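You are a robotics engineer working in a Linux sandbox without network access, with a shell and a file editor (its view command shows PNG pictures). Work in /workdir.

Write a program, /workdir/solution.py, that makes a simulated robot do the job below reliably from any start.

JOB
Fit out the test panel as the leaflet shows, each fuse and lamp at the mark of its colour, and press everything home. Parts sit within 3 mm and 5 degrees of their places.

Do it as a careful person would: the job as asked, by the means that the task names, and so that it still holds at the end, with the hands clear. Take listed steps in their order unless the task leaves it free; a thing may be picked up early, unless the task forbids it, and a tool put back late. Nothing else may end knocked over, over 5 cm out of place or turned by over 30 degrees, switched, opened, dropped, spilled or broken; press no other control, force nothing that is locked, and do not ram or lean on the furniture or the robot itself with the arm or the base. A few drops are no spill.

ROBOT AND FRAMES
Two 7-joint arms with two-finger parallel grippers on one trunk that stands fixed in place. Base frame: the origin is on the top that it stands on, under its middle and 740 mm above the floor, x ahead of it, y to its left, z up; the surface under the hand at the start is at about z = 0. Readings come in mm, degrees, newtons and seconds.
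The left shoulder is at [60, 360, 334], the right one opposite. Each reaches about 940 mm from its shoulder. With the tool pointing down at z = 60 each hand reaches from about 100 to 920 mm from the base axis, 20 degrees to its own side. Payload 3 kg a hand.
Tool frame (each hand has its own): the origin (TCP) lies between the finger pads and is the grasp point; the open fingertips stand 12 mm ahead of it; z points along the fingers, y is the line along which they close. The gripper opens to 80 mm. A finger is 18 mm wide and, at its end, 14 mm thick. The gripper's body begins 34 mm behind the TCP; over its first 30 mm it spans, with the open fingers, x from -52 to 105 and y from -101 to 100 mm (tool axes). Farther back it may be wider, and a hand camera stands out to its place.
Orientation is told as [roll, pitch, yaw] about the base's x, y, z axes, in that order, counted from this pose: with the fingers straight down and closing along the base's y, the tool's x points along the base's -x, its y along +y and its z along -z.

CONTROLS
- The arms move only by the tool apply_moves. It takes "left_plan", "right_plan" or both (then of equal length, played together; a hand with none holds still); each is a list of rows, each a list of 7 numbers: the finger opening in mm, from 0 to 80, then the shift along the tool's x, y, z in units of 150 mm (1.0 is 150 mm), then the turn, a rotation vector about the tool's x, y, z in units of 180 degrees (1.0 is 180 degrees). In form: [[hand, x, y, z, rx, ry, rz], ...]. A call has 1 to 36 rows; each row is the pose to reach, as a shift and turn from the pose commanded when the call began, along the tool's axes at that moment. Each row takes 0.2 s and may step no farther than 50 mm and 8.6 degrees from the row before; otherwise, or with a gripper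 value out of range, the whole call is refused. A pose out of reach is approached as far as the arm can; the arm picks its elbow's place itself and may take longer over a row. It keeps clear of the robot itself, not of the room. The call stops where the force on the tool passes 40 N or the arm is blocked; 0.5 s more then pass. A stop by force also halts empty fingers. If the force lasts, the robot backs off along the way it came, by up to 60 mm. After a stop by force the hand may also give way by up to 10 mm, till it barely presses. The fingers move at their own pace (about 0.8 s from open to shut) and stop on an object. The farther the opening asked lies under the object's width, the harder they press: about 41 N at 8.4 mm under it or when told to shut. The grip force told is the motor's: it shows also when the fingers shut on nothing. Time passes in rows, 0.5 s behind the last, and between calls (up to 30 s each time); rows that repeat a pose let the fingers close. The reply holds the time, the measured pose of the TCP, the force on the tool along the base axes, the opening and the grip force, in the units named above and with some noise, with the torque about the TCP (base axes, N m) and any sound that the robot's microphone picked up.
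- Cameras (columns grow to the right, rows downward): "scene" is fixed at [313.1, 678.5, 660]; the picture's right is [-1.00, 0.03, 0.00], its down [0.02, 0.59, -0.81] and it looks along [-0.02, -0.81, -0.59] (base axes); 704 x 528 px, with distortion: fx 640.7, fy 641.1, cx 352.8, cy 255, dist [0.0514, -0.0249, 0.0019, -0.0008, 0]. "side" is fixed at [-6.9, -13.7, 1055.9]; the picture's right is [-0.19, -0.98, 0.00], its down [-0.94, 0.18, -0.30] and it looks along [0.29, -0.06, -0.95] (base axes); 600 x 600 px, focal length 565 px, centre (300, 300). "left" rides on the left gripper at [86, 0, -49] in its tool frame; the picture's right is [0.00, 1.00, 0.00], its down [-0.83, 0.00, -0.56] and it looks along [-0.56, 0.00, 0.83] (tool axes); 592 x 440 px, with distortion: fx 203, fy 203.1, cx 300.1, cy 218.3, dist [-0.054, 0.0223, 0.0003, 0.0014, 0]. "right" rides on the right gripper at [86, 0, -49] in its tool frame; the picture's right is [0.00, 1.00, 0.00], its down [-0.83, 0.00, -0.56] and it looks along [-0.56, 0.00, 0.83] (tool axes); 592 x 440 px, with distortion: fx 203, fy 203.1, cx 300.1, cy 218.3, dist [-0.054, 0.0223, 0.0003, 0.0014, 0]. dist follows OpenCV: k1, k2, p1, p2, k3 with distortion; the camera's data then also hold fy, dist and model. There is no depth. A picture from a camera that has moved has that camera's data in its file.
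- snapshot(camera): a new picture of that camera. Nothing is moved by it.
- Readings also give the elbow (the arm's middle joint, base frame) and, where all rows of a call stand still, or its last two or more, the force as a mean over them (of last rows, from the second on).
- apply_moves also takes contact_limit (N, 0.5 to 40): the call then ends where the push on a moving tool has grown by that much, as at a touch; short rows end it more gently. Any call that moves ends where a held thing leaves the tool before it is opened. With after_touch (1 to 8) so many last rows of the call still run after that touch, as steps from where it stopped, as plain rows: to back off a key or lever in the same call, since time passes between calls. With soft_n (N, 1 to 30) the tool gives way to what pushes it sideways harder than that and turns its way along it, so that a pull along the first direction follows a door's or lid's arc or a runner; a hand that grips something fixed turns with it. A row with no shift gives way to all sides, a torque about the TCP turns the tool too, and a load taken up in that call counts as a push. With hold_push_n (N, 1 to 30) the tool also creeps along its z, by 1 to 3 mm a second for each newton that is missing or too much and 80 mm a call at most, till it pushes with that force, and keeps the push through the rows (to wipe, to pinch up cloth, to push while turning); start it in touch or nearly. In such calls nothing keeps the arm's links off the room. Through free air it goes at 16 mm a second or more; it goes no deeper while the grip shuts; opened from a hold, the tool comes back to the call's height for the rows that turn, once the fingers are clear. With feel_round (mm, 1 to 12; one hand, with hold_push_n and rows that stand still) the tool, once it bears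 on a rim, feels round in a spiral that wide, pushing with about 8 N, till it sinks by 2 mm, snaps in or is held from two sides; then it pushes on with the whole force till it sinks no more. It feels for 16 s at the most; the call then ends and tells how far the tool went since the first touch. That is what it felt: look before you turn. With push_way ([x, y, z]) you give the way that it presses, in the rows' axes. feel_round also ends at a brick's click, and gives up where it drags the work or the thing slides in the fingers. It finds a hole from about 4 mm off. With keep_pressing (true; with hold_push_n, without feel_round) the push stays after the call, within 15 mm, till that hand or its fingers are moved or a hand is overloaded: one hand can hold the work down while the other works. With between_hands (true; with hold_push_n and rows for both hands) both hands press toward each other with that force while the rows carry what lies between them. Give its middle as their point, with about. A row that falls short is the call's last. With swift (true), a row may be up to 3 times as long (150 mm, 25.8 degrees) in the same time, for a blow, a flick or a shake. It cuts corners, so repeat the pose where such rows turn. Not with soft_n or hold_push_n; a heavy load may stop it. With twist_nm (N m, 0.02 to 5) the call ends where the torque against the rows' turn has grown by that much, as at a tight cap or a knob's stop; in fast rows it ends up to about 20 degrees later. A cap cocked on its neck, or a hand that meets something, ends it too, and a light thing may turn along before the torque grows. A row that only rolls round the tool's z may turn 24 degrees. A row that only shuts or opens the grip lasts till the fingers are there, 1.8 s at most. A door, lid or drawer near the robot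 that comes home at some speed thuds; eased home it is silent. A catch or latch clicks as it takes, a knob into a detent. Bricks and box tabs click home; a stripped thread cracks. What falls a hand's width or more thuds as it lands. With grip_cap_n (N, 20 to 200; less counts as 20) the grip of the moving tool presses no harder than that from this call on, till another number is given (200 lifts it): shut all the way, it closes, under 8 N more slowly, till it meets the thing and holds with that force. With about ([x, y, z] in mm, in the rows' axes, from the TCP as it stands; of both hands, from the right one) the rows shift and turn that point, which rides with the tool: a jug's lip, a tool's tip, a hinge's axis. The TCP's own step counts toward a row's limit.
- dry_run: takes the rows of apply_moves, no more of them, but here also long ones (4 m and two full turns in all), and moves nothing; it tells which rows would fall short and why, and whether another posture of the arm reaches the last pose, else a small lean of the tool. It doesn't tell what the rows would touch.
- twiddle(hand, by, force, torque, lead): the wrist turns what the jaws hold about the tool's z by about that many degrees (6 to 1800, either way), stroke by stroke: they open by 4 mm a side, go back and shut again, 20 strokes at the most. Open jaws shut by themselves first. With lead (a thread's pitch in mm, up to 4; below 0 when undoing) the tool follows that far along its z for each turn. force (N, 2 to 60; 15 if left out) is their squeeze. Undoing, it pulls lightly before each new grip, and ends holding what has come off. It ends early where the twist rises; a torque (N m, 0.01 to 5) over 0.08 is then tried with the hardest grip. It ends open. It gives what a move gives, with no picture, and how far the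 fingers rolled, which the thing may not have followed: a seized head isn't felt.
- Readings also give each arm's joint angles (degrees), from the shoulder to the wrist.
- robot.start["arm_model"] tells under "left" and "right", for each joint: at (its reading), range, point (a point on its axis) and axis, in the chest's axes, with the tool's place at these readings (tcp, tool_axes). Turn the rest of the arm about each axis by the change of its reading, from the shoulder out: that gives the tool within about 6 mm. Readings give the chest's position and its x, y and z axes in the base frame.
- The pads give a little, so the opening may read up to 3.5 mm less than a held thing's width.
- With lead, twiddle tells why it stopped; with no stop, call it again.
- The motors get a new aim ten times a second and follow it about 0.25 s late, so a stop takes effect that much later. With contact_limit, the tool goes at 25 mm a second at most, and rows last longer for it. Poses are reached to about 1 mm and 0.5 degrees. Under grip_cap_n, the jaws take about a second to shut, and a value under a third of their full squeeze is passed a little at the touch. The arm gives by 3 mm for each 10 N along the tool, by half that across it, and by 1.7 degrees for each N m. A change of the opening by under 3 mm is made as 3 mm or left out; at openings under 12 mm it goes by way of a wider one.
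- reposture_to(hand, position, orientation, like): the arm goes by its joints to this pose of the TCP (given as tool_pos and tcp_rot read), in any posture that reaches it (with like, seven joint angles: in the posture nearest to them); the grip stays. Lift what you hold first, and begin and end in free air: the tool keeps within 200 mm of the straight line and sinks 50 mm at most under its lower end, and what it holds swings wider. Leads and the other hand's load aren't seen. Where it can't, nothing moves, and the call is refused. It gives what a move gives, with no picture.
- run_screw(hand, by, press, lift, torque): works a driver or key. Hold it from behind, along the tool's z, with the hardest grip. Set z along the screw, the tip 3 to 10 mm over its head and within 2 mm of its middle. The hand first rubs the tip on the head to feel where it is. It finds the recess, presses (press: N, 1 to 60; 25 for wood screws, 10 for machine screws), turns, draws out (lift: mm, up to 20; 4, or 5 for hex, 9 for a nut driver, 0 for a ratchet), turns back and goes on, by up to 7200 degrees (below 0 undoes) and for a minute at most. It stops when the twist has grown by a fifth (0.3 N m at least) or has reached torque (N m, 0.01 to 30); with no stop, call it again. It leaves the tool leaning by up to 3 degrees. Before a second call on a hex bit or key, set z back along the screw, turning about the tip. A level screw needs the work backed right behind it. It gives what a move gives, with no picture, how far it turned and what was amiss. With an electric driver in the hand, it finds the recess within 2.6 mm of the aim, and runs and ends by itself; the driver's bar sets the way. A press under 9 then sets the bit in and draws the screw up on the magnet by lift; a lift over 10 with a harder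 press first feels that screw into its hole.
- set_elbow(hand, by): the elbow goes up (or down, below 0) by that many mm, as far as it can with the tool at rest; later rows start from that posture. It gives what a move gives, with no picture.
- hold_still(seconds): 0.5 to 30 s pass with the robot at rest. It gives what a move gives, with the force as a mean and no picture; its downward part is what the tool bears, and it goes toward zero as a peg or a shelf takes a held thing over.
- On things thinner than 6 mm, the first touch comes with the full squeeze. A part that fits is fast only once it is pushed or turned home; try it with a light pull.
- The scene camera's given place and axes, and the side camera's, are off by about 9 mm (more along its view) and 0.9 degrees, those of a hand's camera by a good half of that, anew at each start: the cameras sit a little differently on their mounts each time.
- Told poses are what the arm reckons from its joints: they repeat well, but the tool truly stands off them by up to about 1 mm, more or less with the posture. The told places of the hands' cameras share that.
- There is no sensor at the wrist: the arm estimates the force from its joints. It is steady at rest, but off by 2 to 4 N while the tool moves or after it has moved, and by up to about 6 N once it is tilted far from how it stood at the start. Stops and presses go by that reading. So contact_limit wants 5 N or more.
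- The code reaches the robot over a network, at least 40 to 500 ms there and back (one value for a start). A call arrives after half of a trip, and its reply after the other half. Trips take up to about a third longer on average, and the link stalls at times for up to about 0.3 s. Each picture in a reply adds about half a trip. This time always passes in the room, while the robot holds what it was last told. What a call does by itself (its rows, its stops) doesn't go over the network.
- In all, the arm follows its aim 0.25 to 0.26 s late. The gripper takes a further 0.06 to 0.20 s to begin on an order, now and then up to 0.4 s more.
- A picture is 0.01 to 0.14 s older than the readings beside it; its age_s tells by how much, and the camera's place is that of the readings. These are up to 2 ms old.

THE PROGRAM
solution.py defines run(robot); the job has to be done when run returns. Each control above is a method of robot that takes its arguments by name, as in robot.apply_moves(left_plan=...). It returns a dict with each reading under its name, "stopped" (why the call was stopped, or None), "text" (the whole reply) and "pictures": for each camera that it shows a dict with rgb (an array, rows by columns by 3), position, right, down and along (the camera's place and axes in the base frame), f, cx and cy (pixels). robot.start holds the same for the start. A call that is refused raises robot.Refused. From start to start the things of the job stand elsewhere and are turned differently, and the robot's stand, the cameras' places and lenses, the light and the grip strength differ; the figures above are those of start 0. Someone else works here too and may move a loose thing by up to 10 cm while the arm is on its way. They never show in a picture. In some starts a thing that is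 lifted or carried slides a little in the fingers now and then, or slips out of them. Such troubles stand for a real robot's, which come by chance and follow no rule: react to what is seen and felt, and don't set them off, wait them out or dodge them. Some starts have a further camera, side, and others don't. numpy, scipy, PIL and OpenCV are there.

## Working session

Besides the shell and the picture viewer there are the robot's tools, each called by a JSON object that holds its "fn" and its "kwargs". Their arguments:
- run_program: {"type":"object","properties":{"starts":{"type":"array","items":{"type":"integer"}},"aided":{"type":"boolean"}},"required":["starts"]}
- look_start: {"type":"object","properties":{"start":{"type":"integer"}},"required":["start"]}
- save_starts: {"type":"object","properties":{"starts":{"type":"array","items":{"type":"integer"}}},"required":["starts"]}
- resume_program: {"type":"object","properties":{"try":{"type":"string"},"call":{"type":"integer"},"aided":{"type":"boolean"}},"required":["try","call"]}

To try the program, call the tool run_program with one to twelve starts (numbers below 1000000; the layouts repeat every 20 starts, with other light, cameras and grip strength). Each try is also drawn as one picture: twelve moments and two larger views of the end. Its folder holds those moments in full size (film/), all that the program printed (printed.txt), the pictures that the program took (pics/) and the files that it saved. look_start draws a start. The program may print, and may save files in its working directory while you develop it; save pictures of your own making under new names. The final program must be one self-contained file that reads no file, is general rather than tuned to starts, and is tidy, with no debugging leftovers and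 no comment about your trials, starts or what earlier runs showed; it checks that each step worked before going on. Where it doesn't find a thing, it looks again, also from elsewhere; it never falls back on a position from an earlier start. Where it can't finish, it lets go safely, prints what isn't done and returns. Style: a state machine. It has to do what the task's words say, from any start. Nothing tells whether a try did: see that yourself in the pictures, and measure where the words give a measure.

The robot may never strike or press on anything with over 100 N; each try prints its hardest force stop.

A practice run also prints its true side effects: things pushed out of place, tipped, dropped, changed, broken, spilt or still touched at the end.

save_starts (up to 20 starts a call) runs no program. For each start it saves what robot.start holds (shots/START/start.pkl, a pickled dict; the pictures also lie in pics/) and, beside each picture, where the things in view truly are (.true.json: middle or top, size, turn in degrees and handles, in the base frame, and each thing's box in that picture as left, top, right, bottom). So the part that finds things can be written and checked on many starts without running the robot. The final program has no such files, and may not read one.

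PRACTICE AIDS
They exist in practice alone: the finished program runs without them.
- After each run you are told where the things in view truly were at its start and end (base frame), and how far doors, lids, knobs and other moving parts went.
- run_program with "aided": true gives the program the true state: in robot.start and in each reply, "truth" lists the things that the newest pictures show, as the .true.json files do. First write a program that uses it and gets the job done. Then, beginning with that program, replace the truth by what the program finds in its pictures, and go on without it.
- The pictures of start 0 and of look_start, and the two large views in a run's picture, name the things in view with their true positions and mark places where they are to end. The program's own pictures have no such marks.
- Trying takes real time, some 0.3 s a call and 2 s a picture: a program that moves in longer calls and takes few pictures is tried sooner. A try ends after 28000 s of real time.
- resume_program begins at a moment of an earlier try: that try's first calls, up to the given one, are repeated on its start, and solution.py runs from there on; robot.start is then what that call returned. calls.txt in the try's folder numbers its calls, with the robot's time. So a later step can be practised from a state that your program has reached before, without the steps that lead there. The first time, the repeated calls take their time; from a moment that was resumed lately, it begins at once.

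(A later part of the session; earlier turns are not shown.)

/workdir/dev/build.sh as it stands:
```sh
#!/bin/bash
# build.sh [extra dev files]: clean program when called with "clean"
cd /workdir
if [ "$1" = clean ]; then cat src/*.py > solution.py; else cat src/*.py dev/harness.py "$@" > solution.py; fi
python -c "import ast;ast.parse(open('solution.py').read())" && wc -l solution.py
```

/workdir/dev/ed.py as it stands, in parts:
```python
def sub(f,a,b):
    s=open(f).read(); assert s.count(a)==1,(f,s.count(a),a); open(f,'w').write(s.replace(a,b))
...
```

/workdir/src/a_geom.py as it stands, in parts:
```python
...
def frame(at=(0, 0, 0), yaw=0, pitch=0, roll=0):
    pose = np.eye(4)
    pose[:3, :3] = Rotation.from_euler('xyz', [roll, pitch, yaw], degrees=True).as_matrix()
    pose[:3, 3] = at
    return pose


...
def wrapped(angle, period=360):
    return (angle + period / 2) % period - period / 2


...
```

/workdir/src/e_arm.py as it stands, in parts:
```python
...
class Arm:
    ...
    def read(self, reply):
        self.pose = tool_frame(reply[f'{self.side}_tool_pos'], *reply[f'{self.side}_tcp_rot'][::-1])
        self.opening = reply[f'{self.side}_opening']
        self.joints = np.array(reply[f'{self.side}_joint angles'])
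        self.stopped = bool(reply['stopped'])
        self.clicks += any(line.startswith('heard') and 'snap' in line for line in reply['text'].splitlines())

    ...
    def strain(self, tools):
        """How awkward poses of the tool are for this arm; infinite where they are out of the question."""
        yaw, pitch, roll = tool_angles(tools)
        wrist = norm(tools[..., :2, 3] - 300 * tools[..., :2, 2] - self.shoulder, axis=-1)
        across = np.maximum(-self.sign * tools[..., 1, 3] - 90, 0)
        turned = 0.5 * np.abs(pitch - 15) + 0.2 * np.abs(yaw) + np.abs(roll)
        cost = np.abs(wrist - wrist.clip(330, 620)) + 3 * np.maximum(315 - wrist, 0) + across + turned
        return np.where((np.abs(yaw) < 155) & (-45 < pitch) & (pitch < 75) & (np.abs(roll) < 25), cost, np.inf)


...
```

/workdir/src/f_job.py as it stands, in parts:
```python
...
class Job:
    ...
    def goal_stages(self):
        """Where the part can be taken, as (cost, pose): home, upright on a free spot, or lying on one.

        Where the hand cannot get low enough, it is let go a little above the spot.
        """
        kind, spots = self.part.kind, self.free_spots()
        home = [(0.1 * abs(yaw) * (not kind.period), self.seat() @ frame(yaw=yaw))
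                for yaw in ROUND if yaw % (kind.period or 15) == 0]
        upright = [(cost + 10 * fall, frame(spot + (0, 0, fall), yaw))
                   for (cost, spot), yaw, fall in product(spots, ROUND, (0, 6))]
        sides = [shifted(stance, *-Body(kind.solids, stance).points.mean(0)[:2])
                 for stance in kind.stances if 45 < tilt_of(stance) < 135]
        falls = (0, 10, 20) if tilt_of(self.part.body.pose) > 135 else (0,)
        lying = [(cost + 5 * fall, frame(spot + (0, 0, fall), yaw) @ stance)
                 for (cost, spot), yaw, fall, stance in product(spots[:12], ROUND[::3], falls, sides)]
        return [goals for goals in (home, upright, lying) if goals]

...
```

```bash
cd /workdir && cat src/c_view.py src/d_find.py
```

```text
# ---------------------------------------------------------------- pictures

def camera_frame(picture):
    pose = np.eye(4)
    axes = np.column_stack([picture['right'], picture['down'], picture['along']])
    pose[:3, :3] = Rotation.from_matrix(axes).as_matrix()
    pose[:3, 3] = picture['position']
    return pose


def sample(image, pixels):
    """Bilinear values of an image at a 2-D array of pixel positions."""
    return cv2.remap(image, pixels.astype(np.float32), None, cv2.INTER_LINEAR, borderMode=cv2.BORDER_REPLICATE)


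def colour_map(rgb, white, colour):
    def ramp(value, zero, one):
        return np.clip((value - zero) / (one - zero), 0, 1)

    red, green, blue = np.moveaxis(np.log(rgb / white + 0.04), -1, 0)
    redness, yellowness = red - green, green - blue
    light = green - np.median(green)
    dark = ramp(light, -0.1, -0.85) * ramp(redness, 0.65, 0.5)
    if colour == 'red':
        match = ramp(redness - 0.6 * yellowness, 0.3, 0.6)
    elif colour == 'orange':
        match = ramp(redness, 0.3, 0.45) * ramp(yellowness, 0.28, 0.45)
    elif colour == 'yellow':
        match = ramp(yellowness, 0.42, 0.7) * ramp(redness, 0.45, 0.33)
    elif colour == 'blue':
        match = ramp(redness + yellowness, 0.05, -0.4)
    elif colour == 'white':
        match = ramp(redness + yellowness, 0.38, 0.2) * ramp(light, -0.9, -0.3)
    elif colour == 'brown':
        match = dark
    elif colour == 'maroon':
        match = dark * ramp(redness, 0.2, 0.34)
    elif colour == 'black':
        match = 0.6 * (dark + ramp(np.abs(redness + yellowness), 0.45, 0.2) * ramp(light, 0.1, -0.5))
    else:
        match = ramp(np.abs(redness + yellowness), 0.45, 0.12)
    return match.astype(np.float32)


@dataclass
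class Camera:
    """What is known of a hand camera: its told seat on the tool, the error of that, and its colour cast."""
    seat: np.ndarray
    error: np.ndarray
    white: np.ndarray


class View:
    """A picture of a hand camera."""

    def __init__(self, picture, camera, opening):
        self.camera = camera
        self.rgb = cv2.GaussianBlur(picture['rgb'].astype(np.float32), (0, 0), 0.6)
        self.size = np.array(self.rgb.shape[1::-1])
        self.focal = np.array([picture['f'], picture.get('fy', picture['f'])])
        self.centre = np.array([picture['cx'], picture['cy']])
        self.dist = np.array(picture.get('dist', np.zeros(5)), float)
        self.told = camera_frame(picture)
        self.tool = self.told @ inv(camera.seat)
        self.hand = Body(hand_solids(round(opening)), self.tool)
        self.maps = {}

    @property
    def pose(self):
        return self.told @ self.camera.error

    def lens(self, points):
        """Pixels of points given in the camera's own frame."""
        x, y = np.moveaxis(points[..., :2] / np.maximum(points[..., 2:], 1), -1, 0).clip(-2.5, 2.5)
        k1, k2, p1, p2, k3 = self.dist
        r = x * x + y * y
        bend = 1 + r * (k1 + r * (k2 + r * k3))
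        return np.stack([x * bend + 2 * p1 * x * y + p2 * (r + 2 * x * x),
                         y * bend + p1 * (r + 2 * y * y) + 2 * p2 * x * y], -1) * self.focal + self.centre

    def project(self, points):
        return self.lens(placed(inv(self.pose), points))

    def ground(self, pixels, height):
        """Where the lines of sight through the pixels meet a level plane."""
        flat = (np.reshape(pixels, (-1, 1, 2)) - self.centre) / self.focal
        flat = cv2.undistortPoints(flat, np.eye(3), self.dist).reshape(-1, 2)
        rays = np.c_[flat, np.ones(len(flat))] @ self.pose[:3, :3].T
        eye = self.pose[:3, 3]
        return eye + rays * ((height - eye[2]) / np.minimum(rays[:, 2:], -0.05))

    def shows(self, points, others=()):
        """Which of the points lie in the picture, covered neither by the hand nor by the other bodies."""
        pixels = self.project(points)
        seen = ((pixels > 6) & (pixels < self.size - 6)).all(1)
        for body, margin in [(self.hand, 1.5)] + [(other, 0.7) for other in others]:
            seen &= ~hidden(points, self.pose[:3, 3], body, margin)
        return seen

    @cached_property
    def free(self):
        """A map that is 1 where the hand is not in the way."""
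        columns, rows = np.meshgrid(*(np.arange(1.5, n, 4) for n in self.size))
        points = self.ground(np.stack([columns, rows], -1), self.pose[2, 3] - 300)
        free = ~hidden(points, self.pose[:3, 3], self.hand, 2).reshape(rows.shape)
        return cv2.resize(free.astype(np.float32), tuple(self.size))

    def likeness(self, colour, known=()):
        """A map, from 0 to 1, of how well each pixel matches a colour, leaving out known things of that colour."""
        if colour not in self.maps:
            self.maps[colour] = colour_map(self.rgb, self.camera.white, colour) * self.free
        match = self.maps[colour].copy()
        for body in known:
            for solid in body.solids:
                seen = placed(inv(self.pose) @ body.pose, solid.points)
                if (solid.colour == colour or {solid.colour, colour} == {'white', 'grey'}) and seen[:, 2].min() > 20:
                    cv2.fillConvexPoly(match, cv2.convexHull(self.lens(seen).round().astype(np.int32)), 0)
        return match


@dataclass
class Outline:
    """Points on a body's visible edges, in its own frame, with their outward normals in the picture."""
    points: np.ndarray
    normals: np.ndarray
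    solid: np.ndarray

    def only(self, keep):
        return Outline(self.points[keep], self.normals[keep], self.solid[keep])


def outline(view, body, others=(), gap=2.5):
    to_camera = inv(view.pose) @ body.pose
    starts, ends, owner = [], [], []
    for index, solid in enumerate(body.solids):
        if not solid.traced:
            continue
        seen = placed(to_camera, solid.points)
        flat = (seen[:, :2] / np.maximum(seen[:, 2:], 1)).astype(np.float32)
        size = solid.rings.shape[1]
        loops = [cv2.convexHull(flat, returnPoints=False).ravel()]
        for rim in solid.rims:
            first = rim % len(solid.rings) * size
            ring = np.arange(first, first + size)
            loops.append(ring if cv2.contourArea(flat[ring], True) > 0 else ring[::-1])
        for a, b in sorted({pair for loop in loops for pair in zip(loop, np.roll(loop, -1))}):
            starts.append(solid.points[a])
            ends.append(solid.points[b])
            owner.append(index)
    starts, steps = np.array(starts), np.array(ends) - starts
    lengths = norm(view.lens(placed(to_camera, starts + steps)) - view.lens(placed(to_camera, starts)), axis=1)
    lengths = lengths.clip(1e-6, 600)
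    marks = np.arange(gap / 2, lengths.sum(), gap)
    edge = np.searchsorted(np.cumsum(lengths), marks).clip(0, len(lengths) - 1)
    points = starts[edge] + steps[edge] * (1 - (np.cumsum(lengths)[edge] - marks) / lengths[edge])[:, None]
    along = view.lens(placed(to_camera, points + 0.01 * steps[edge])) - view.lens(placed(to_camera, points))
    normals = along[:, ::-1] * (1, -1) / (norm(along, axis=1, keepdims=True) + 1e-12)
    world = placed(body.pose, points)
    keep = view.shows(world, others) & ~hidden(world, view.pose[:3, 3], body, -0.25)
    return Outline(points, normals, np.array(owner)[edge]).only(keep)


def find_edges(view, pixels, normals, reach):
    """The offset along each normal to the nearest clear edge, and a weight from 0 to 1 for its contrast."""
    offsets = np.arange(-reach - 1.25, reach + 1.26, 0.25)
    profile = sample(view.rgb, pixels[:, None] + normals[:, None] * offsets[:, None])
    profile *= 6 / np.sqrt(profile.mean((1, 2), keepdims=True) + 20)
    slope = cv2.GaussianBlur(norm(profile[:, 6:] - profile[:, :-6], axis=2), (9, 1), 1.5)
    offsets = offsets[3:-3]
    left, peak, right = slope[:, :-2], slope[:, 1:-1], slope[:, 2:]
    merit = peak * ((peak >= left) & (peak >= right)) * np.exp(-0.5 * (offsets[1:-1] / reach) ** 2)
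    rows, best = np.arange(len(pixels)), merit.argmax(1)
    left, peak, right = left[rows, best], peak[rows, best], right[rows, best]
    fine = 0.125 * np.clip((left - right) / (left - 2 * peak + right - 1e-9), -1, 1)
    return offsets[best + 1] + fine, np.clip((peak - 2) / 10, 0, 1) * (merit[rows, best] > 0)


def fit_edges(traces, to_camera, spread, reaches):
    """Parameters, near zero within `spread`, that lay outlines on the edges in their pictures.

    `traces` pairs views with outlines; to_camera(parameters, view) carries an outline into a camera's frame.
    Also returns the share of the outline that ends up on an edge.
    """
    traces = [(view, line) for view, line in traces if len(line.points)]
    spread = np.array(spread, float)
    values = np.zeros(len(spread))
    total = sum(len(line.points) for _, line in traces)
    if total < 12:
        return values, 0.0
    noise = 0.3 * np.sqrt(total / (25 * len(traces)) + 1)

    def pixels(scaled):
        return [view.lens(placed(to_camera(scaled * spread, view), line.points)) for view, line in traces]

    normals = np.vstack([line.normals for _, line in traces])
    for reach in reaches:
        now = pixels(values)
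        found = [find_edges(view, at, line.normals, reach) for (view, line), at in zip(traces, now)]
        offset, weight = np.hstack(found)
        goal = (np.vstack(now) * normals).sum(1) + offset

        def misses(scaled):
            return (np.vstack(pixels(scaled)) * normals).sum(1) - goal

        def residuals(scaled):
            miss, soft = misses(scaled), reach / 4
            return np.r_[np.sign(miss) * soft * np.sqrt(np.log1p((miss / soft) ** 2)) * weight / noise, scaled]

        values = least_squares(residuals, values, max_nfev=6, x_scale='jac').x
    return values * spread, float(np.mean(np.minimum(2 * weight, 1) * (np.abs(misses(values)) < 0.7)))


def fit_pose(views, body, spread, others=(), reaches=(3, 2, 1.5), pivot=None, within=np.inf):
    """The body with its pose refined against the pictures, and the share of its outline that they bear out.

    `spread` tells how far it may be off: shifts along and turns about the axes of the pivot (by default the base
    axes at its middle). Only edges `within` that distance of the pivot count.
    """
    pivot = frame(body.middle) if pivot is None else pivot
    traces = []
    for view in views:
        line = outline(view, body, others)
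        traces.append((view, line.only(norm(placed(body.pose, line.points) - pivot[:3, 3], axis=1) < within)))
    backs = {view: inv(view.pose) for view in views}
    change, support = fit_edges(traces, lambda x, view: backs[view] @ nudged(body.pose, x, pivot), spread, reaches)
    return Body(body.solids, nudged(body.pose, change, pivot)), support


# ---------------------------------------------------------------- finding things

class Contrast:
    """Scores a pose of a part by how much better its colours fit just inside its outline than just outside."""

    def __init__(self, solids, views, known):
        self.views = views
        self.colours = np.array([solid.colour or '' for solid in solids])
        self.maps = {(view, colour): view.likeness(colour, known)
                     for view in views for colour in set(self.colours) - {''}}

    def nearest(self, point):
        ranges = {view: norm(view.pose[:3, 3] - point) for view in self.views if view.shows(point[None])[0]}
        return [view for view in sorted(ranges, key=ranges.get)[:3] if ranges[view] < 1.5 * min(ranges.values())]

    def __call__(self, body, views, others=(), shifts=np.zeros((1, 3)), depth=2.5):
        total, length = np.zeros(len(shifts)), 3
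        for view in views:
            line = outline(view, body, others, gap=3)
            for index in np.unique(line.solid[self.colours[line.solid] != '']):
                piece = line.only(line.solid == index)
                pixels = view.project(placed(body.pose, piece.points) + shifts[:, None])
                match, out = self.maps[view, self.colours[index]], depth * piece.normals
                stands_out = index == 0 or self.colours[index] != self.colours[0]
                total += (sample(match, pixels - out) - (sample(match, pixels + out) if stands_out else 1)).sum(1)
                length += len(piece.points) * stands_out
        return total / length

    def score(self, body, views, others=()):
        """How well the pictures bear a pose out, by colours and by edges; details count for it or against it."""
        merit, length = 0, 3
        for view in views:
            line = outline(view, body, others)
            if len(line.points):
                offset, weight = find_edges(view, view.project(placed(body.pose, line.points)), line.normals, 1.5)
                detail = line.solid > 0
                merit += (np.minimum(2 * weight, 1) * (np.abs(offset) < 0.7) - 0.3 * detail).sum()
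                length += max((~detail).sum(), 0.7 * len(detail))
        return float(self(body, views, others)[0] + merit / length) / 2


def sighting(kind, body, views, others, slack, floor=None):
    """(score, body): a part fitted to the pictures from a pose that is right within about `slack`.

    Its height and tilt stay as they are, unless there are several pictures and floor(points) tells the height of
    the floor: then it is taken to rest squarely on that, or to lean on something if that fits clearly better.
    """
    contrast = Contrast(kind.solids, views, others)

    def fitted(start, loose):
        spin = 4 if kind.period or 20 < tilt_of(start.pose) < 160 else 0.01
        spread, found = (slack, slack, *((slack, 4, 4) if loose else (0.01,) * 3), spin), start
        for reaches in ((4, 3), (2, 1.5)):
            found, _ = fit_pose(views, found, spread, others, reaches)
        found.level = start.level and not loose
        return contrast.score(found, views, others) / kind.plain, found

    if not floor or len(views) < 2:
        return fitted(body, loose=False)
    score, leaning = fitted(body, loose=True)
    sunk = (floor(leaning.points) - leaning.points[:, 2]).max() > 4
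    return max(fitted(kind.settled(leaning, floor(leaning.middle)), loose=False),
               (score - 0.06 - 0.15 * sunk, kind.unspun(leaning)), key=lambda entry: entry[0])


def likely_spots(contrast, spots, blur):
    """Of a grid of points, those where the part's colour stands out; what lies beyond its far edge is left out."""
    match, seen = np.zeros((2, *spots.shape[:2]), np.float32)
    for view in contrast.views:
        pixels = view.project(spots)
        weight = sample(view.free, pixels) * ((pixels > 0) & (pixels < view.size)).all(-1)
        eye = view.pose[:3, 3]
        rays = spots - eye
        weight *= eye[0] + rays[..., 0] * (BOARD_TOP - eye[2]) / rays[..., 2] < spots[..., 0].max()
        weight *= (200 / norm(rays, axis=-1)) ** 3
        match += weight * sample(contrast.maps[view, contrast.colours[0]], pixels)
        seen += weight
    match /= seen + 0.02
    merit = cv2.GaussianBlur(match, (0, 0), blur) - cv2.GaussianBlur(match, (0, 0), 5 * blur)
    found = []
    while len(found) < 24 and merit.max() > 0.1:
        best = spots[np.unravel_index(merit.argmax(), merit.shape)]
        found.append(best)
        merit[np.abs(spots - best)[..., :2].max(-1) < 16] = 0
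    return found


def find_part(kind, views, stances, area, floor, known):
    """Sightings (score, body) of a part of this kind, best first.

    `stances` are the poses in which it may rest on a level floor, floor(points) gives that floor's height, and
    `area` is the lowest and highest (x, y) to search. If none of the stances fits well, leaning poses are tried.
    """
    contrast = Contrast(kind.solids, views, known)
    step = 3
    grid = np.stack(np.meshgrid(*(np.arange(low, high, step) for low, high in zip(*area)), 0.0), -1)[:, :, 0]
    grid[..., 2] = floor(grid)
    around = np.arange(-12, 12.1, 3)
    shifts = np.array(list(product(around, around, (0, 8, 16))))

    def best_of(poses, most):
        """Sightings from the poses that fit best once they are shifted a little."""
        rough, tried = [], []
        for pose in poses:
            body = Body(kind.solids, pose)
            scores = contrast(body, contrast.nearest(body.middle), shifts=shifts)
            rough.append((scores.max(), Body(kind.solids, shifted(pose, *shifts[scores.argmax()]))))
        rough.sort(key=lambda entry: -entry[0])
        for score, body in rough:
            alike = any(norm(body.middle - other.middle) < 14 and norm(turn_between(body.pose, other.pose)) < 50
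                        for other in tried)
            if score > 0.5 * rough[0][0] and len(tried) < most and not alike:
                tried.append(body)
        return [sighting(kind, body, contrast.nearest(body.middle), known, 4, floor) for body in tried]

    poses = []
    for stance in stances:
        middle = placed(stance, kind.solids[0].middle)
        yaws = range(0, (kind.period or 1) if abs(stance[2, 2]) > 0.99 else 360, 15)
        spots = likely_spots(contrast, grid + (0, 0, middle[2]), kind.solids[0].radius / 5 / step)
        poses += [frame(spot, yaw) @ shifted(stance, *-middle) for spot, yaw in product(spots, yaws)]
    sightings = sorted(best_of(poses, 12), key=lambda entry: -entry[0])
    if sightings and sightings[0][0] < 0.75:
        leans = list(product((-40, -20, 0, 20, 40), repeat=2))
        sightings += best_of([nudged(body.pose, np.array([0, 0, 0, *lean, 0.0]), frame(body.middle))
                              for (_, body), lean in product(sightings[:4], leans)], 4)
    return sorted(sightings, key=lambda entry: -entry[0])


def marks_in(view):
    """For each colour, the pixels at the middles of the patches that could be a mark of the panel."""
    found = {}
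    for colour in COLOURS:
        _, _, stats, middles = cv2.connectedComponentsWithStats((view.likeness(colour) > 0.5).astype(np.uint8))
        found[colour] = []
        for size, middle in zip(stats[1:, cv2.CC_STAT_AREA], middles[1:]):
            here, right, below = view.ground(middle + [(0, 0), (1, 0), (0, 1)], PANEL_TOP)
            if 350 < size * norm(np.cross(right - here, below - here)) < 900:
                found[colour].append(here)
    return found


def find_panel(views, fitted=()):
    """The panel and the colours of its marks, from three colour patches in a row; None if there are none.

    `fitted` are the parts that are on it, in its own frame.
    """
    best, best_support = None, 0.5
    for view in views:
        found = marks_in(view)
        for marks in permutations(COLOURS):
            for first, second, third in product(*(found[colour] for colour in marks)):
                if abs(norm(first - third) - (COLUMNS[0] - COLUMNS[2])) > 10 or norm(first + third - 2 * second) > 10:
                    continue
                pose = frame(second, heading(first - third) - 90) @ frame((-MARK_X, -COLUMNS[1], 0))
                panel = Body(fittings(marks), pose)
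                for reaches, within in (((4, 3), 80), ((4, 3), 140), ((3, 2, 1.5), np.inf)):
                    parts = [Body(part.solids, panel.pose @ part.pose) for part in fitted]
                    panel, support = fit_pose([view], panel, (8, 8, 8, 1, 1, 2), parts, reaches, frame(second), within)
                if support > best_support:
                    best, best_support = (panel, marks), support
    return best


def calibrate(camera, views, panel):
    """Finds the error of a camera's seat, and its white, from pictures of the panel taken at different angles.

    Returns the panel as this camera places it, and how well the pictures agree with that.
    """
    spread = np.array([5, 5, 5, 1, 1, 1, 8, 8, 1, 0.1, 0.1, 2])
    corners = np.array(list(product((-60, 60), (-120, 120), (0,))))

    def to_camera(x, view):
        return inv(view.told @ nudged(camera.error, x[:6], camera.error)) @ nudged(panel.pose, x[6:], panel.pose)

    def adopt(x):
        camera.error = nudged(camera.error, x[:6], camera.error)
        return Body(panel.solids, nudged(panel.pose, x[6:], panel.pose))

    seen = {view: view.project(placed(found[0].pose, corners)) for view in views if (found := find_panel([view]))}
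    if len(seen) < 3:
        return panel, 0.0

    def misses(x):
        return np.hstack([(view.lens(placed(to_camera(x, view), corners)) - seen[view]).ravel() for view in seen]
                         + [x / spread])

    panel = adopt(least_squares(misses, 0 * spread, loss='soft_l1').x)
    change, support = fit_edges([(view, outline(view, panel, gap=4)) for view in views], to_camera, spread,
                                (3, 2, 1.5, 1.5))
    panel = adopt(change)
    porcelain = placed(panel.pose, [(FUSE_X, y, 9) for y in COLUMNS])
    whites = [sample(view.rgb, view.project(porcelain)[None])[0][view.shows(porcelain)] for view in views]
    camera.white = np.median(np.vstack(whites + [camera.white]), axis=0)
    return panel, support
```

```bash
cd /workdir && cat dev/harness.py dev/inj.py dev/y2.py; cat dev/ev.sh dev/lg.sh
```

```text
# ======== development harness (not part of the final program)
import pickle, time, traceback, sys
np.set_printoptions(precision=1, suppress=True, linewidth=200)
LOG, TXT = [], []
def log(*a): TXT.append(' '.join(f'{x:.2f}' if isinstance(x,(float,np.floating)) else str(x) for x in a))
def six(T): return np.r_[T[:3,3],Rotation.from_matrix(T[:3,:3]).as_rotvec(degrees=True)]
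def tool6(T): return np.r_[T[:3,3],tool_angles(T)]
NOW={'state':'','t':0,'n':0,'truth':None}
class Spy:
    def __init__(s,robot): s._r=robot; s.start=robot.start; s.Refused=robot.Refused
    def __getattr__(s,name):
        def call(**kw):
            r=(name=='apply_moves' and HOOK and HOOK(s._r,kw)) or getattr(s._r,name)(**kw); NOW['n']+=1; NOW['t']=r.get('t',NOW['t']); NOW['truth']=r.get('truth',NOW['truth'])
            if name=='apply_moves':
                side='left' if 'left_plan' in kw else 'right'; NOW['read']=r
                ex=[l for l in r['text'].split('\n') if not l.startswith(('t:','left_','right_','chest','right joints','left joints'))]
                log('     mv',NOW['n'],side[0],len(kw[side+'_plan']),{k:v for k,v in kw.items() if 'plan' not in k and k!='push_way'} or '',np.array(r[side+'_tool_pos']),np.array(r[side+'_tcp_rot']),'F',np.array(r[side+'_contact_force']),'w',r[side+'_opening'],'J',np.array(r[side+'_joint angles']).round().astype(int),' | '.join(ex)[:160])
            elif name=='reposture_to': log('     REPOSTURE',kw['hand'],r['text'].split('\n')[-1][:100] if r['stopped'] else ''); PATH and PATH[-1].append(('','R'))
            elif name=='dry_run': log('     dry',r['text'][:100].replace('\n',' '))
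            elif name=='snapshot':
                LOG.append((NOW['state'],dict(pictures=r['pictures'],read=NOW.get('read'),n=NOW['n'],truth=r.get('truth'),job=snap(NOW.get('job'))))); log('     pic',len(LOG)-1)
            return r
        return call
HOOK=None
def snap(j):
    if j is None or j.panel is None: return None
    return dict(board=j.board.pose,holders=[(k,h.pose) for h in j.holders for k,p in enumerate(j.parts) if p.kind.holder is h.solids],panel=j.panel.pose,marks=[q.colour for q in j.panel.solids if q.colour in COLOURS and q.traced],held=j.held,side=j.arm.side,
      parts=[(p.body and p.body.pose,p.body and p.body.level,p.home) for p in j.parts],sure=[p.sure for p in j.parts],part=j.parts.index(j.part) if j.part else None,
      cams={a.side:(a.camera.seat,a.camera.error,a.camera.white) for a in j.arms},opening=j.arm.opening)
def wrap(cls,name,after):
    f=getattr(cls,name)
    def g(self,*a,**k):
        r=f(self,*a,**k); after(self,r,*a); return r
    setattr(cls,name,g)
_fit=fit_pose
def fit_pose(*a,**k):
    r=_fit(*a,**k); NOW['sup']=r[1]; return r
_sight=sighting
def sighting(*a,**k):
    r=_sight(*a,**k); NOW['score']=r[0]; return r
wrap(Job,'measure_held',lambda s,r,v:log('   held',r,six(frame(yaw=-tool_angles(v.tool)[0])@shifted(v.tool,*-v.tool[:3,3])@s.held)))
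wrap(Job,'measure_panel',lambda s,r,v,p:log('   panel',r,six(s.panel.pose)[[0,1,2,5]],'seat',s.seat()[:3,3]))
wrap(Job,'off_seat',lambda s,r,b:log('   off_seat',np.array(r),'sup',NOW['sup']))
wrap(Job,'lose',lambda s,r,p:(log('   lose',p.kind.name,NOW['score']),PATH[-1].append(('','!'))))
def where(b): return f"({b.middle[0]:.0f},{b.middle[1]:.0f},{b.middle[2]:.0f} t{tilt_of(b.pose):.0f} h{heading(b.pose[:3,2 if 45<tilt_of(b.pose)<135 else 0]):.0f}{'' if b.level else '~'})"
wrap(Job,'follow',lambda s,r,v:log('   follow',len(v),where(r[1]),'off',norm(r[1].middle-s.part.body.middle),'score',r[0]))
_spot=Job.spot_missing
def spot_missing(s,*a,**k):
    miss=[p for p in s.parts if not p.body]; _spot(s,*a,**k)
    for p in miss:
        log('   found',p.kind.name,p.body and where(p.body))
        if PATH and p.body and p is s.part: PATH[-1].append(('',where(p.body)))
Job.spot_missing=spot_missing
wrap(Job,'taken',lambda s,r,b:log('   taken score',NOW['score']))
_route=Planner.route; DEPTH=[0]
def route(s,body,stage,*a):
    n=NOW['n']; DEPTH[0]+=1
    try: r=_route(s,body,stage,*a)
    finally: DEPTH[0]-=1
    if not DEPTH[0]: log('   route',where(body),'stage',stage,'dry',NOW['n']-n,'effort',s.effort,r and (r.arm.side,round(r.width),round(r.opening),tool6(body.pose@r.grip).round(),tool6(r.goal@r.grip).round()))
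    return r
Planner.route=route
wrap(Job,'calibrate_camera',lambda s,r,a:log('   cal',a.side,r,six(a.camera.error),six(s.panel.pose),a.camera.white))
PATH=[]
def _state(name):
    f=getattr(Job,name)
    def g(self):
        NOW['state']=f"{self.part.kind.name if self.part else ''} {name}"; NOW['job']=self; t=time.process_time()
        log('##',NOW['state'],'t',NOW['t'],'call',NOW['n'])
        if name=='next_part': PATH.append([])
        elif PATH: PATH[-1].append((self.part.kind.name if self.part else '',name))
        r=f(self); log('   cpu',time.process_time()-t)
        if STOP and STOP(self,name,r): return State.DONE
        return r
    setattr(Job,name,g)
STOP=None
for _s in State:
    if _s is not State.DONE: _state(_s.name.lower())
VERBOSE=130
LET=dict(plan='P',search='S',approach='A',grasp='G',lift='L',carry='C',align='a',press='p',release='r',verify='v',set_down='D',put_back='B',dropped='X',find_panel_again='F',finish='Z')
NORMAL='plan approach grasp lift carry align press release verify'.split()
def run(robot):
    LOG.append(('start',robot.start))
    try: Job(Spy(robot)).run()
    except Exception: print(traceback.format_exc()[-900:])
    for p in PATH:
        if p and [n for _,n in p] not in (NORMAL,['finish']):
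            t=p[0][0]+': '+''.join(LET.get(n,n) for _,n in p).replace('PAGLC','+').replace('aprv','=')
            log('PATH',t); print(t if len(t)<VERBOSE else t[:VERBOSE-20]+'...'+t[-17:])
    open('log.txt','w').write('\n'.join(TXT)+'\n'); pickle.dump(LOG,open('log.pkl','wb'))

# ======== drop injection (development only)
import random
WHICH=range(14); LIFT_SHARE=0.6
INJ={'rng':None,'plan':{},'done':set()}
def HOOK(robot,kw):
    j=NOW['job']
    if INJ['rng'] is None: INJ['rng']=random.Random(int(sum(robot.start['pictures']['left']['rgb'][::7,::7].ravel().astype(int))))
    if j.part is None or j.held is None: return None
    k=j.parts.index(j.part); rng=INJ['rng']
    if k in INJ['done'] or k not in WHICH: return None
    when=INJ['plan'].setdefault(k,'lift' if rng.random()<LIFT_SHARE else 'carry')
    if not NOW['state'].endswith(when) or 'contact_limit' in kw: return None
    INJ['done'].add(k)
    key=[n for n in kw if n.endswith('_plan')][0]; rows=kw[key]
    n=rng.randint(1,max(1,len(rows)-1)); w=min(80,j.arm.opening+4)
    new=[list(r) for r in rows[:n]]+[list(rows[min(n+i,len(rows)-1)]) for i in range(2)]
    new[n-1][0]=new[n][0]=new[n+1][0]=w
    robot.apply_moves(**{key:new})
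    r=dict(robot.apply_moves(**{key:[[0,0,0,0,0,0,0]]*3})); r['stopped']='injected'; log('   INJECT',when,n,len(rows))
    return r
_fin=Job.finish
def finish(self):
    if self.part and not self.part.home:
        log('   GIVEUP'); PATH[-1].append(('','GIVEUP')); self.part.home=True
        if self.held is not None: self.lower_until_it_rests()
        if self.part.body is None: self.part.body=Body(self.part.kind.solids,frame((0,800,0)))
        return State.NEXT_PART
    return _fin(self)
Job.finish=finish
MOST_TRIES=16
import sys; sys.path.insert(0,'/workdir/dev')
exec(open('/workdir/dev/r.py').read())
rng=np.random.default_rng(int(sys.argv[1]))
def mkarm(side):
    a=Arm.__new__(Arm); a.side=side; a.sign=1 if side=='left' else -1; a.shoulder=np.array([60,360*a.sign]); return a
arms=[mkarm('left'),mkarm('right')]
START=[(280,224),(280,94),(280,159),(400,95),(400,160),(400,225),(205,160),(205,225),(205,95),(325,-435),(325,-355),(410,-395),(235,-355),(235,-435)]
def world(k):
    j=Job.__new__(Job); marks=('red','yellow','blue')
    j.panel=Body(fittings(marks),frame((280,-120,36))); j.board=Body([BOARD],j.panel.pose); j.parts=parts_list(marks); j.holders=[]
    for i,(p,xy) in enumerate(zip(j.parts,START)):
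        p.body=Body(p.kind.solids,frame((*xy,12+p.kind.raised)),True)
        if p.kind.holder: j.holders.append(Body(p.kind.holder,p.body.pose))
        if i<k: p.body.pose=j.panel.pose@p.seat; p.home=True
    j.part=j.parts[k]; return j
def where(b): return f"({b.middle[0]:.0f},{b.middle[1]:.0f},{b.middle[2]:.0f} t{tilt_of(b.pose):.0f} h{heading(b.pose[:3,2 if 45<tilt_of(b.pose)<135 else 0]):.0f})"
def t6(T): return np.r_[T[:3,3],tool_angles(T)[:2]].round().astype(int).tolist()
def plan(j):
    p=j.part; stages,relief=j.goal_stages(),Relief(j.obstacles())
    for stage in range(int(tilt_of(p.body.pose)>45),len(stages)):
        pl=Planner(p.kind,stages,relief,arms,lambda a,q:True); r=pl.route(p.body,stage)
        if r: return stage,r,pl
    return None,None,pl
for k in map(int,sys.argv[3:]):
  for n in range(int(sys.argv[2])):
    j=world(k); p=j.part; rel=Relief(j.obstacles()); x0=np.array(START[k])
    while int(sys.argv[2])>1:
        st=p.kind.stances; st=st[rng.integers(len(st)>1,len(st))]
        xy=x0+rng.normal(0,40,2); g=rel.under(np.r_[xy,0])
        b=Body(p.kind.solids,frame((*xy,g),rng.uniform(-180,180))@st,True)
        pts=np.vstack([b.points,(b.points+b.middle)/2,(b.points+np.roll(b.points,1,0))/2])
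        if g in (0,12) and (rel.under(pts,1)<=g).all() and rel.under(b.middle)==g: p.body=b; break
    t=time.time(); s=f'{p.kind.name} {where(p.body)}'
    for step in range(5):
        stage,r,pl=plan(j)
        if not r: s+=f' NONE e{pl.effort}'; break
        s+=f' | {stage}{r.arm.side[0]} w{r.width:.0f}+{r.opening-r.width:.0f} {t6(p.body.pose@r.grip)[3:]}>{t6(r.goal@r.grip)}'
        if stage==0: break
        b=Body(p.kind.solids,r.goal); p.body=p.kind.settled(b,rel.under(b.middle))
    print(s.replace(', ',','),f'{time.time()-t:.0f}s',flush=True)
#!/bin/bash
# ev.sh run 'from pattern' nth count : events only
f=/workdir/runs/$1/log.txt
n=$(grep -n -E "$2" $f | sed -n "${3:-1}p" | cut -d: -f1)
tail -n +$n $f | grep -E "^ +(pic|route|follow|found|lose|taken|held|INJECT|REPOST|GIVEUP)|^##.*(set_down|put_back|dropped|release)|short|stopped|blocked" | sed -E "s/ J \[[^]]*\]//; s/np.float64//g; s/array//g; s/stopped in row ([0-9]+) \([a-z]+ hand\): the force on the tool changed.*/TOUCH\1/; s/\{'contact_limit': ([0-9]+)\}/c\1/; s/ +/ /g; s/\[ /[/g; s/\.,/,/g; s/\.\]/]/g; s/, /,/g; s/ t [0-9.]+ call.*//" | grep -v "^ dry" | awk '/^ pic/{p=$2; next} /^ (held|follow|taken)/{print p":"$0; next} {print}' | cut -c1-${5:-150} | head -${4:-40}
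#!/bin/bash
# lg.sh run 'pattern' nth count
f=$(ls -d /workdir/runs/$1*)/log.txt
n=$(grep -n -E "$2" $f | sed -n "${3:-1}p" | cut -d: -f1)
tail -n +$n $f | grep -v -E "^ +(cpu|dry)" | sed -E "s/ J \[[^]]*\]//; s/stopped in row ([0-9]+) \([a-z]+ hand\): the force on the tool changed.*/TOUCH\1/; s/\{'contact_limit': ([0-9]+)\}/c\1/; s/'hold_push_n': /push/; s/'soft_n': /s/; s/ +/ /g; s/ call [0-9]+//; s/\[ /[/g; s/\.00//; s/np.float64//g; s/array//g" | awk '/^ pic/{p=$2; next} /^ (held|follow|panel)/{print p":"$0; next} {print}' | cut -c1-${5:-150} | head -${4:-40}
```

```bash
cd /workdir && cat dev/ed.py && cat > dev/p4.py <<'EOF'
exec(open('/workdir/dev/ed.py').read())
sub(E,"across = np.maximum(-self.sign * tools[..., 1, 3] - 90, 0)","across = np.maximum(-self.sign * tools[..., 1, 3] - 125, 0)")
sub(F,"""        upright = [(cost + 10 * fall, frame(spot + (0, 0, fall), yaw))
""","""        upright = [(cost + 10 * fall + 0.3 * abs(wrapped(yaw, kind.period or 15)), frame(spot + (0, 0, fall), yaw))
""")
EOF
python dev/p4.py && dev/build.sh && python dev/y2.py 0 1 0 1 2 3 4 5 6 7 8 9 10 11 12 13
```

```text
def sub(f,a,b):
    s=open(f).read(); assert s.count(a)==1,(f,s.count(a),a); open(f,'w').write(s.replace(a,b))
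A,B,C,D,E,F=('/workdir/src/'+n+'.py' for n in 'a_geom b_models c_view d_find e_arm f_job'.split())
H='/workdir/dev/harness.py'
1729 solution.py
blue fuse (280,224,24 t0 h0) | 0l w13+14 [0,15]>[241,-114,65,0,15] 1s
yellow fuse (280,94,24 t0 h0) | 0l w13+14 [0,5]>[240,-56,62,0,5] 0s
red fuse (280,159,24 t0 h0) | 0l w13+14 [0,10]>[241,2,65,0,10] 0s
fuse cover (400,95,34 t0 h0) | 0l w34+14 [0,15]>[240,-114,68,0,15] 0s
fuse cover (400,160,34 t0 h0) | 0l w34+14 [0,15]>[240,-56,68,0,15] 0s
fuse cover (400,225,34 t0 h0) | 0l w34+14 [0,15]>[240,2,68,0,15] 0s
blue lamp (205,160,42 t0 h0) | 0l w21+14 [-15,20]>[338,-114,68,0,20] 1s
yellow lamp (205,225,42 t0 h0) | 0l w21+14 [0,30]>[340,-56,71,0,30] 1s
red lamp (205,95,42 t0 h0) | 0l w21+14 [-30,15]>[338,2,68,0,15] 1s
small capacitor (325,-435,45 t0 h0) | 0r w26+14 [-15,15]>[338,-242,74,0,15] 1s
big capacitor (325,-355,53 t0 h0) | 0r w35+14 [-15,15]>[338,-178,86,0,15] 1s
knob (410,-395,30 t0 h0) | 0r w31+14 [0,15]>[280,-210,77,-15,15] 6s
relay (235,-355,54 t0 h0) | 0r w27+14 [0,30]>[218,-178,74,0,30] 0s
relay (235,-435,54 t0 h0) | 0r w27+14 [0,30]>[220,-242,77,0,30] 0s
```

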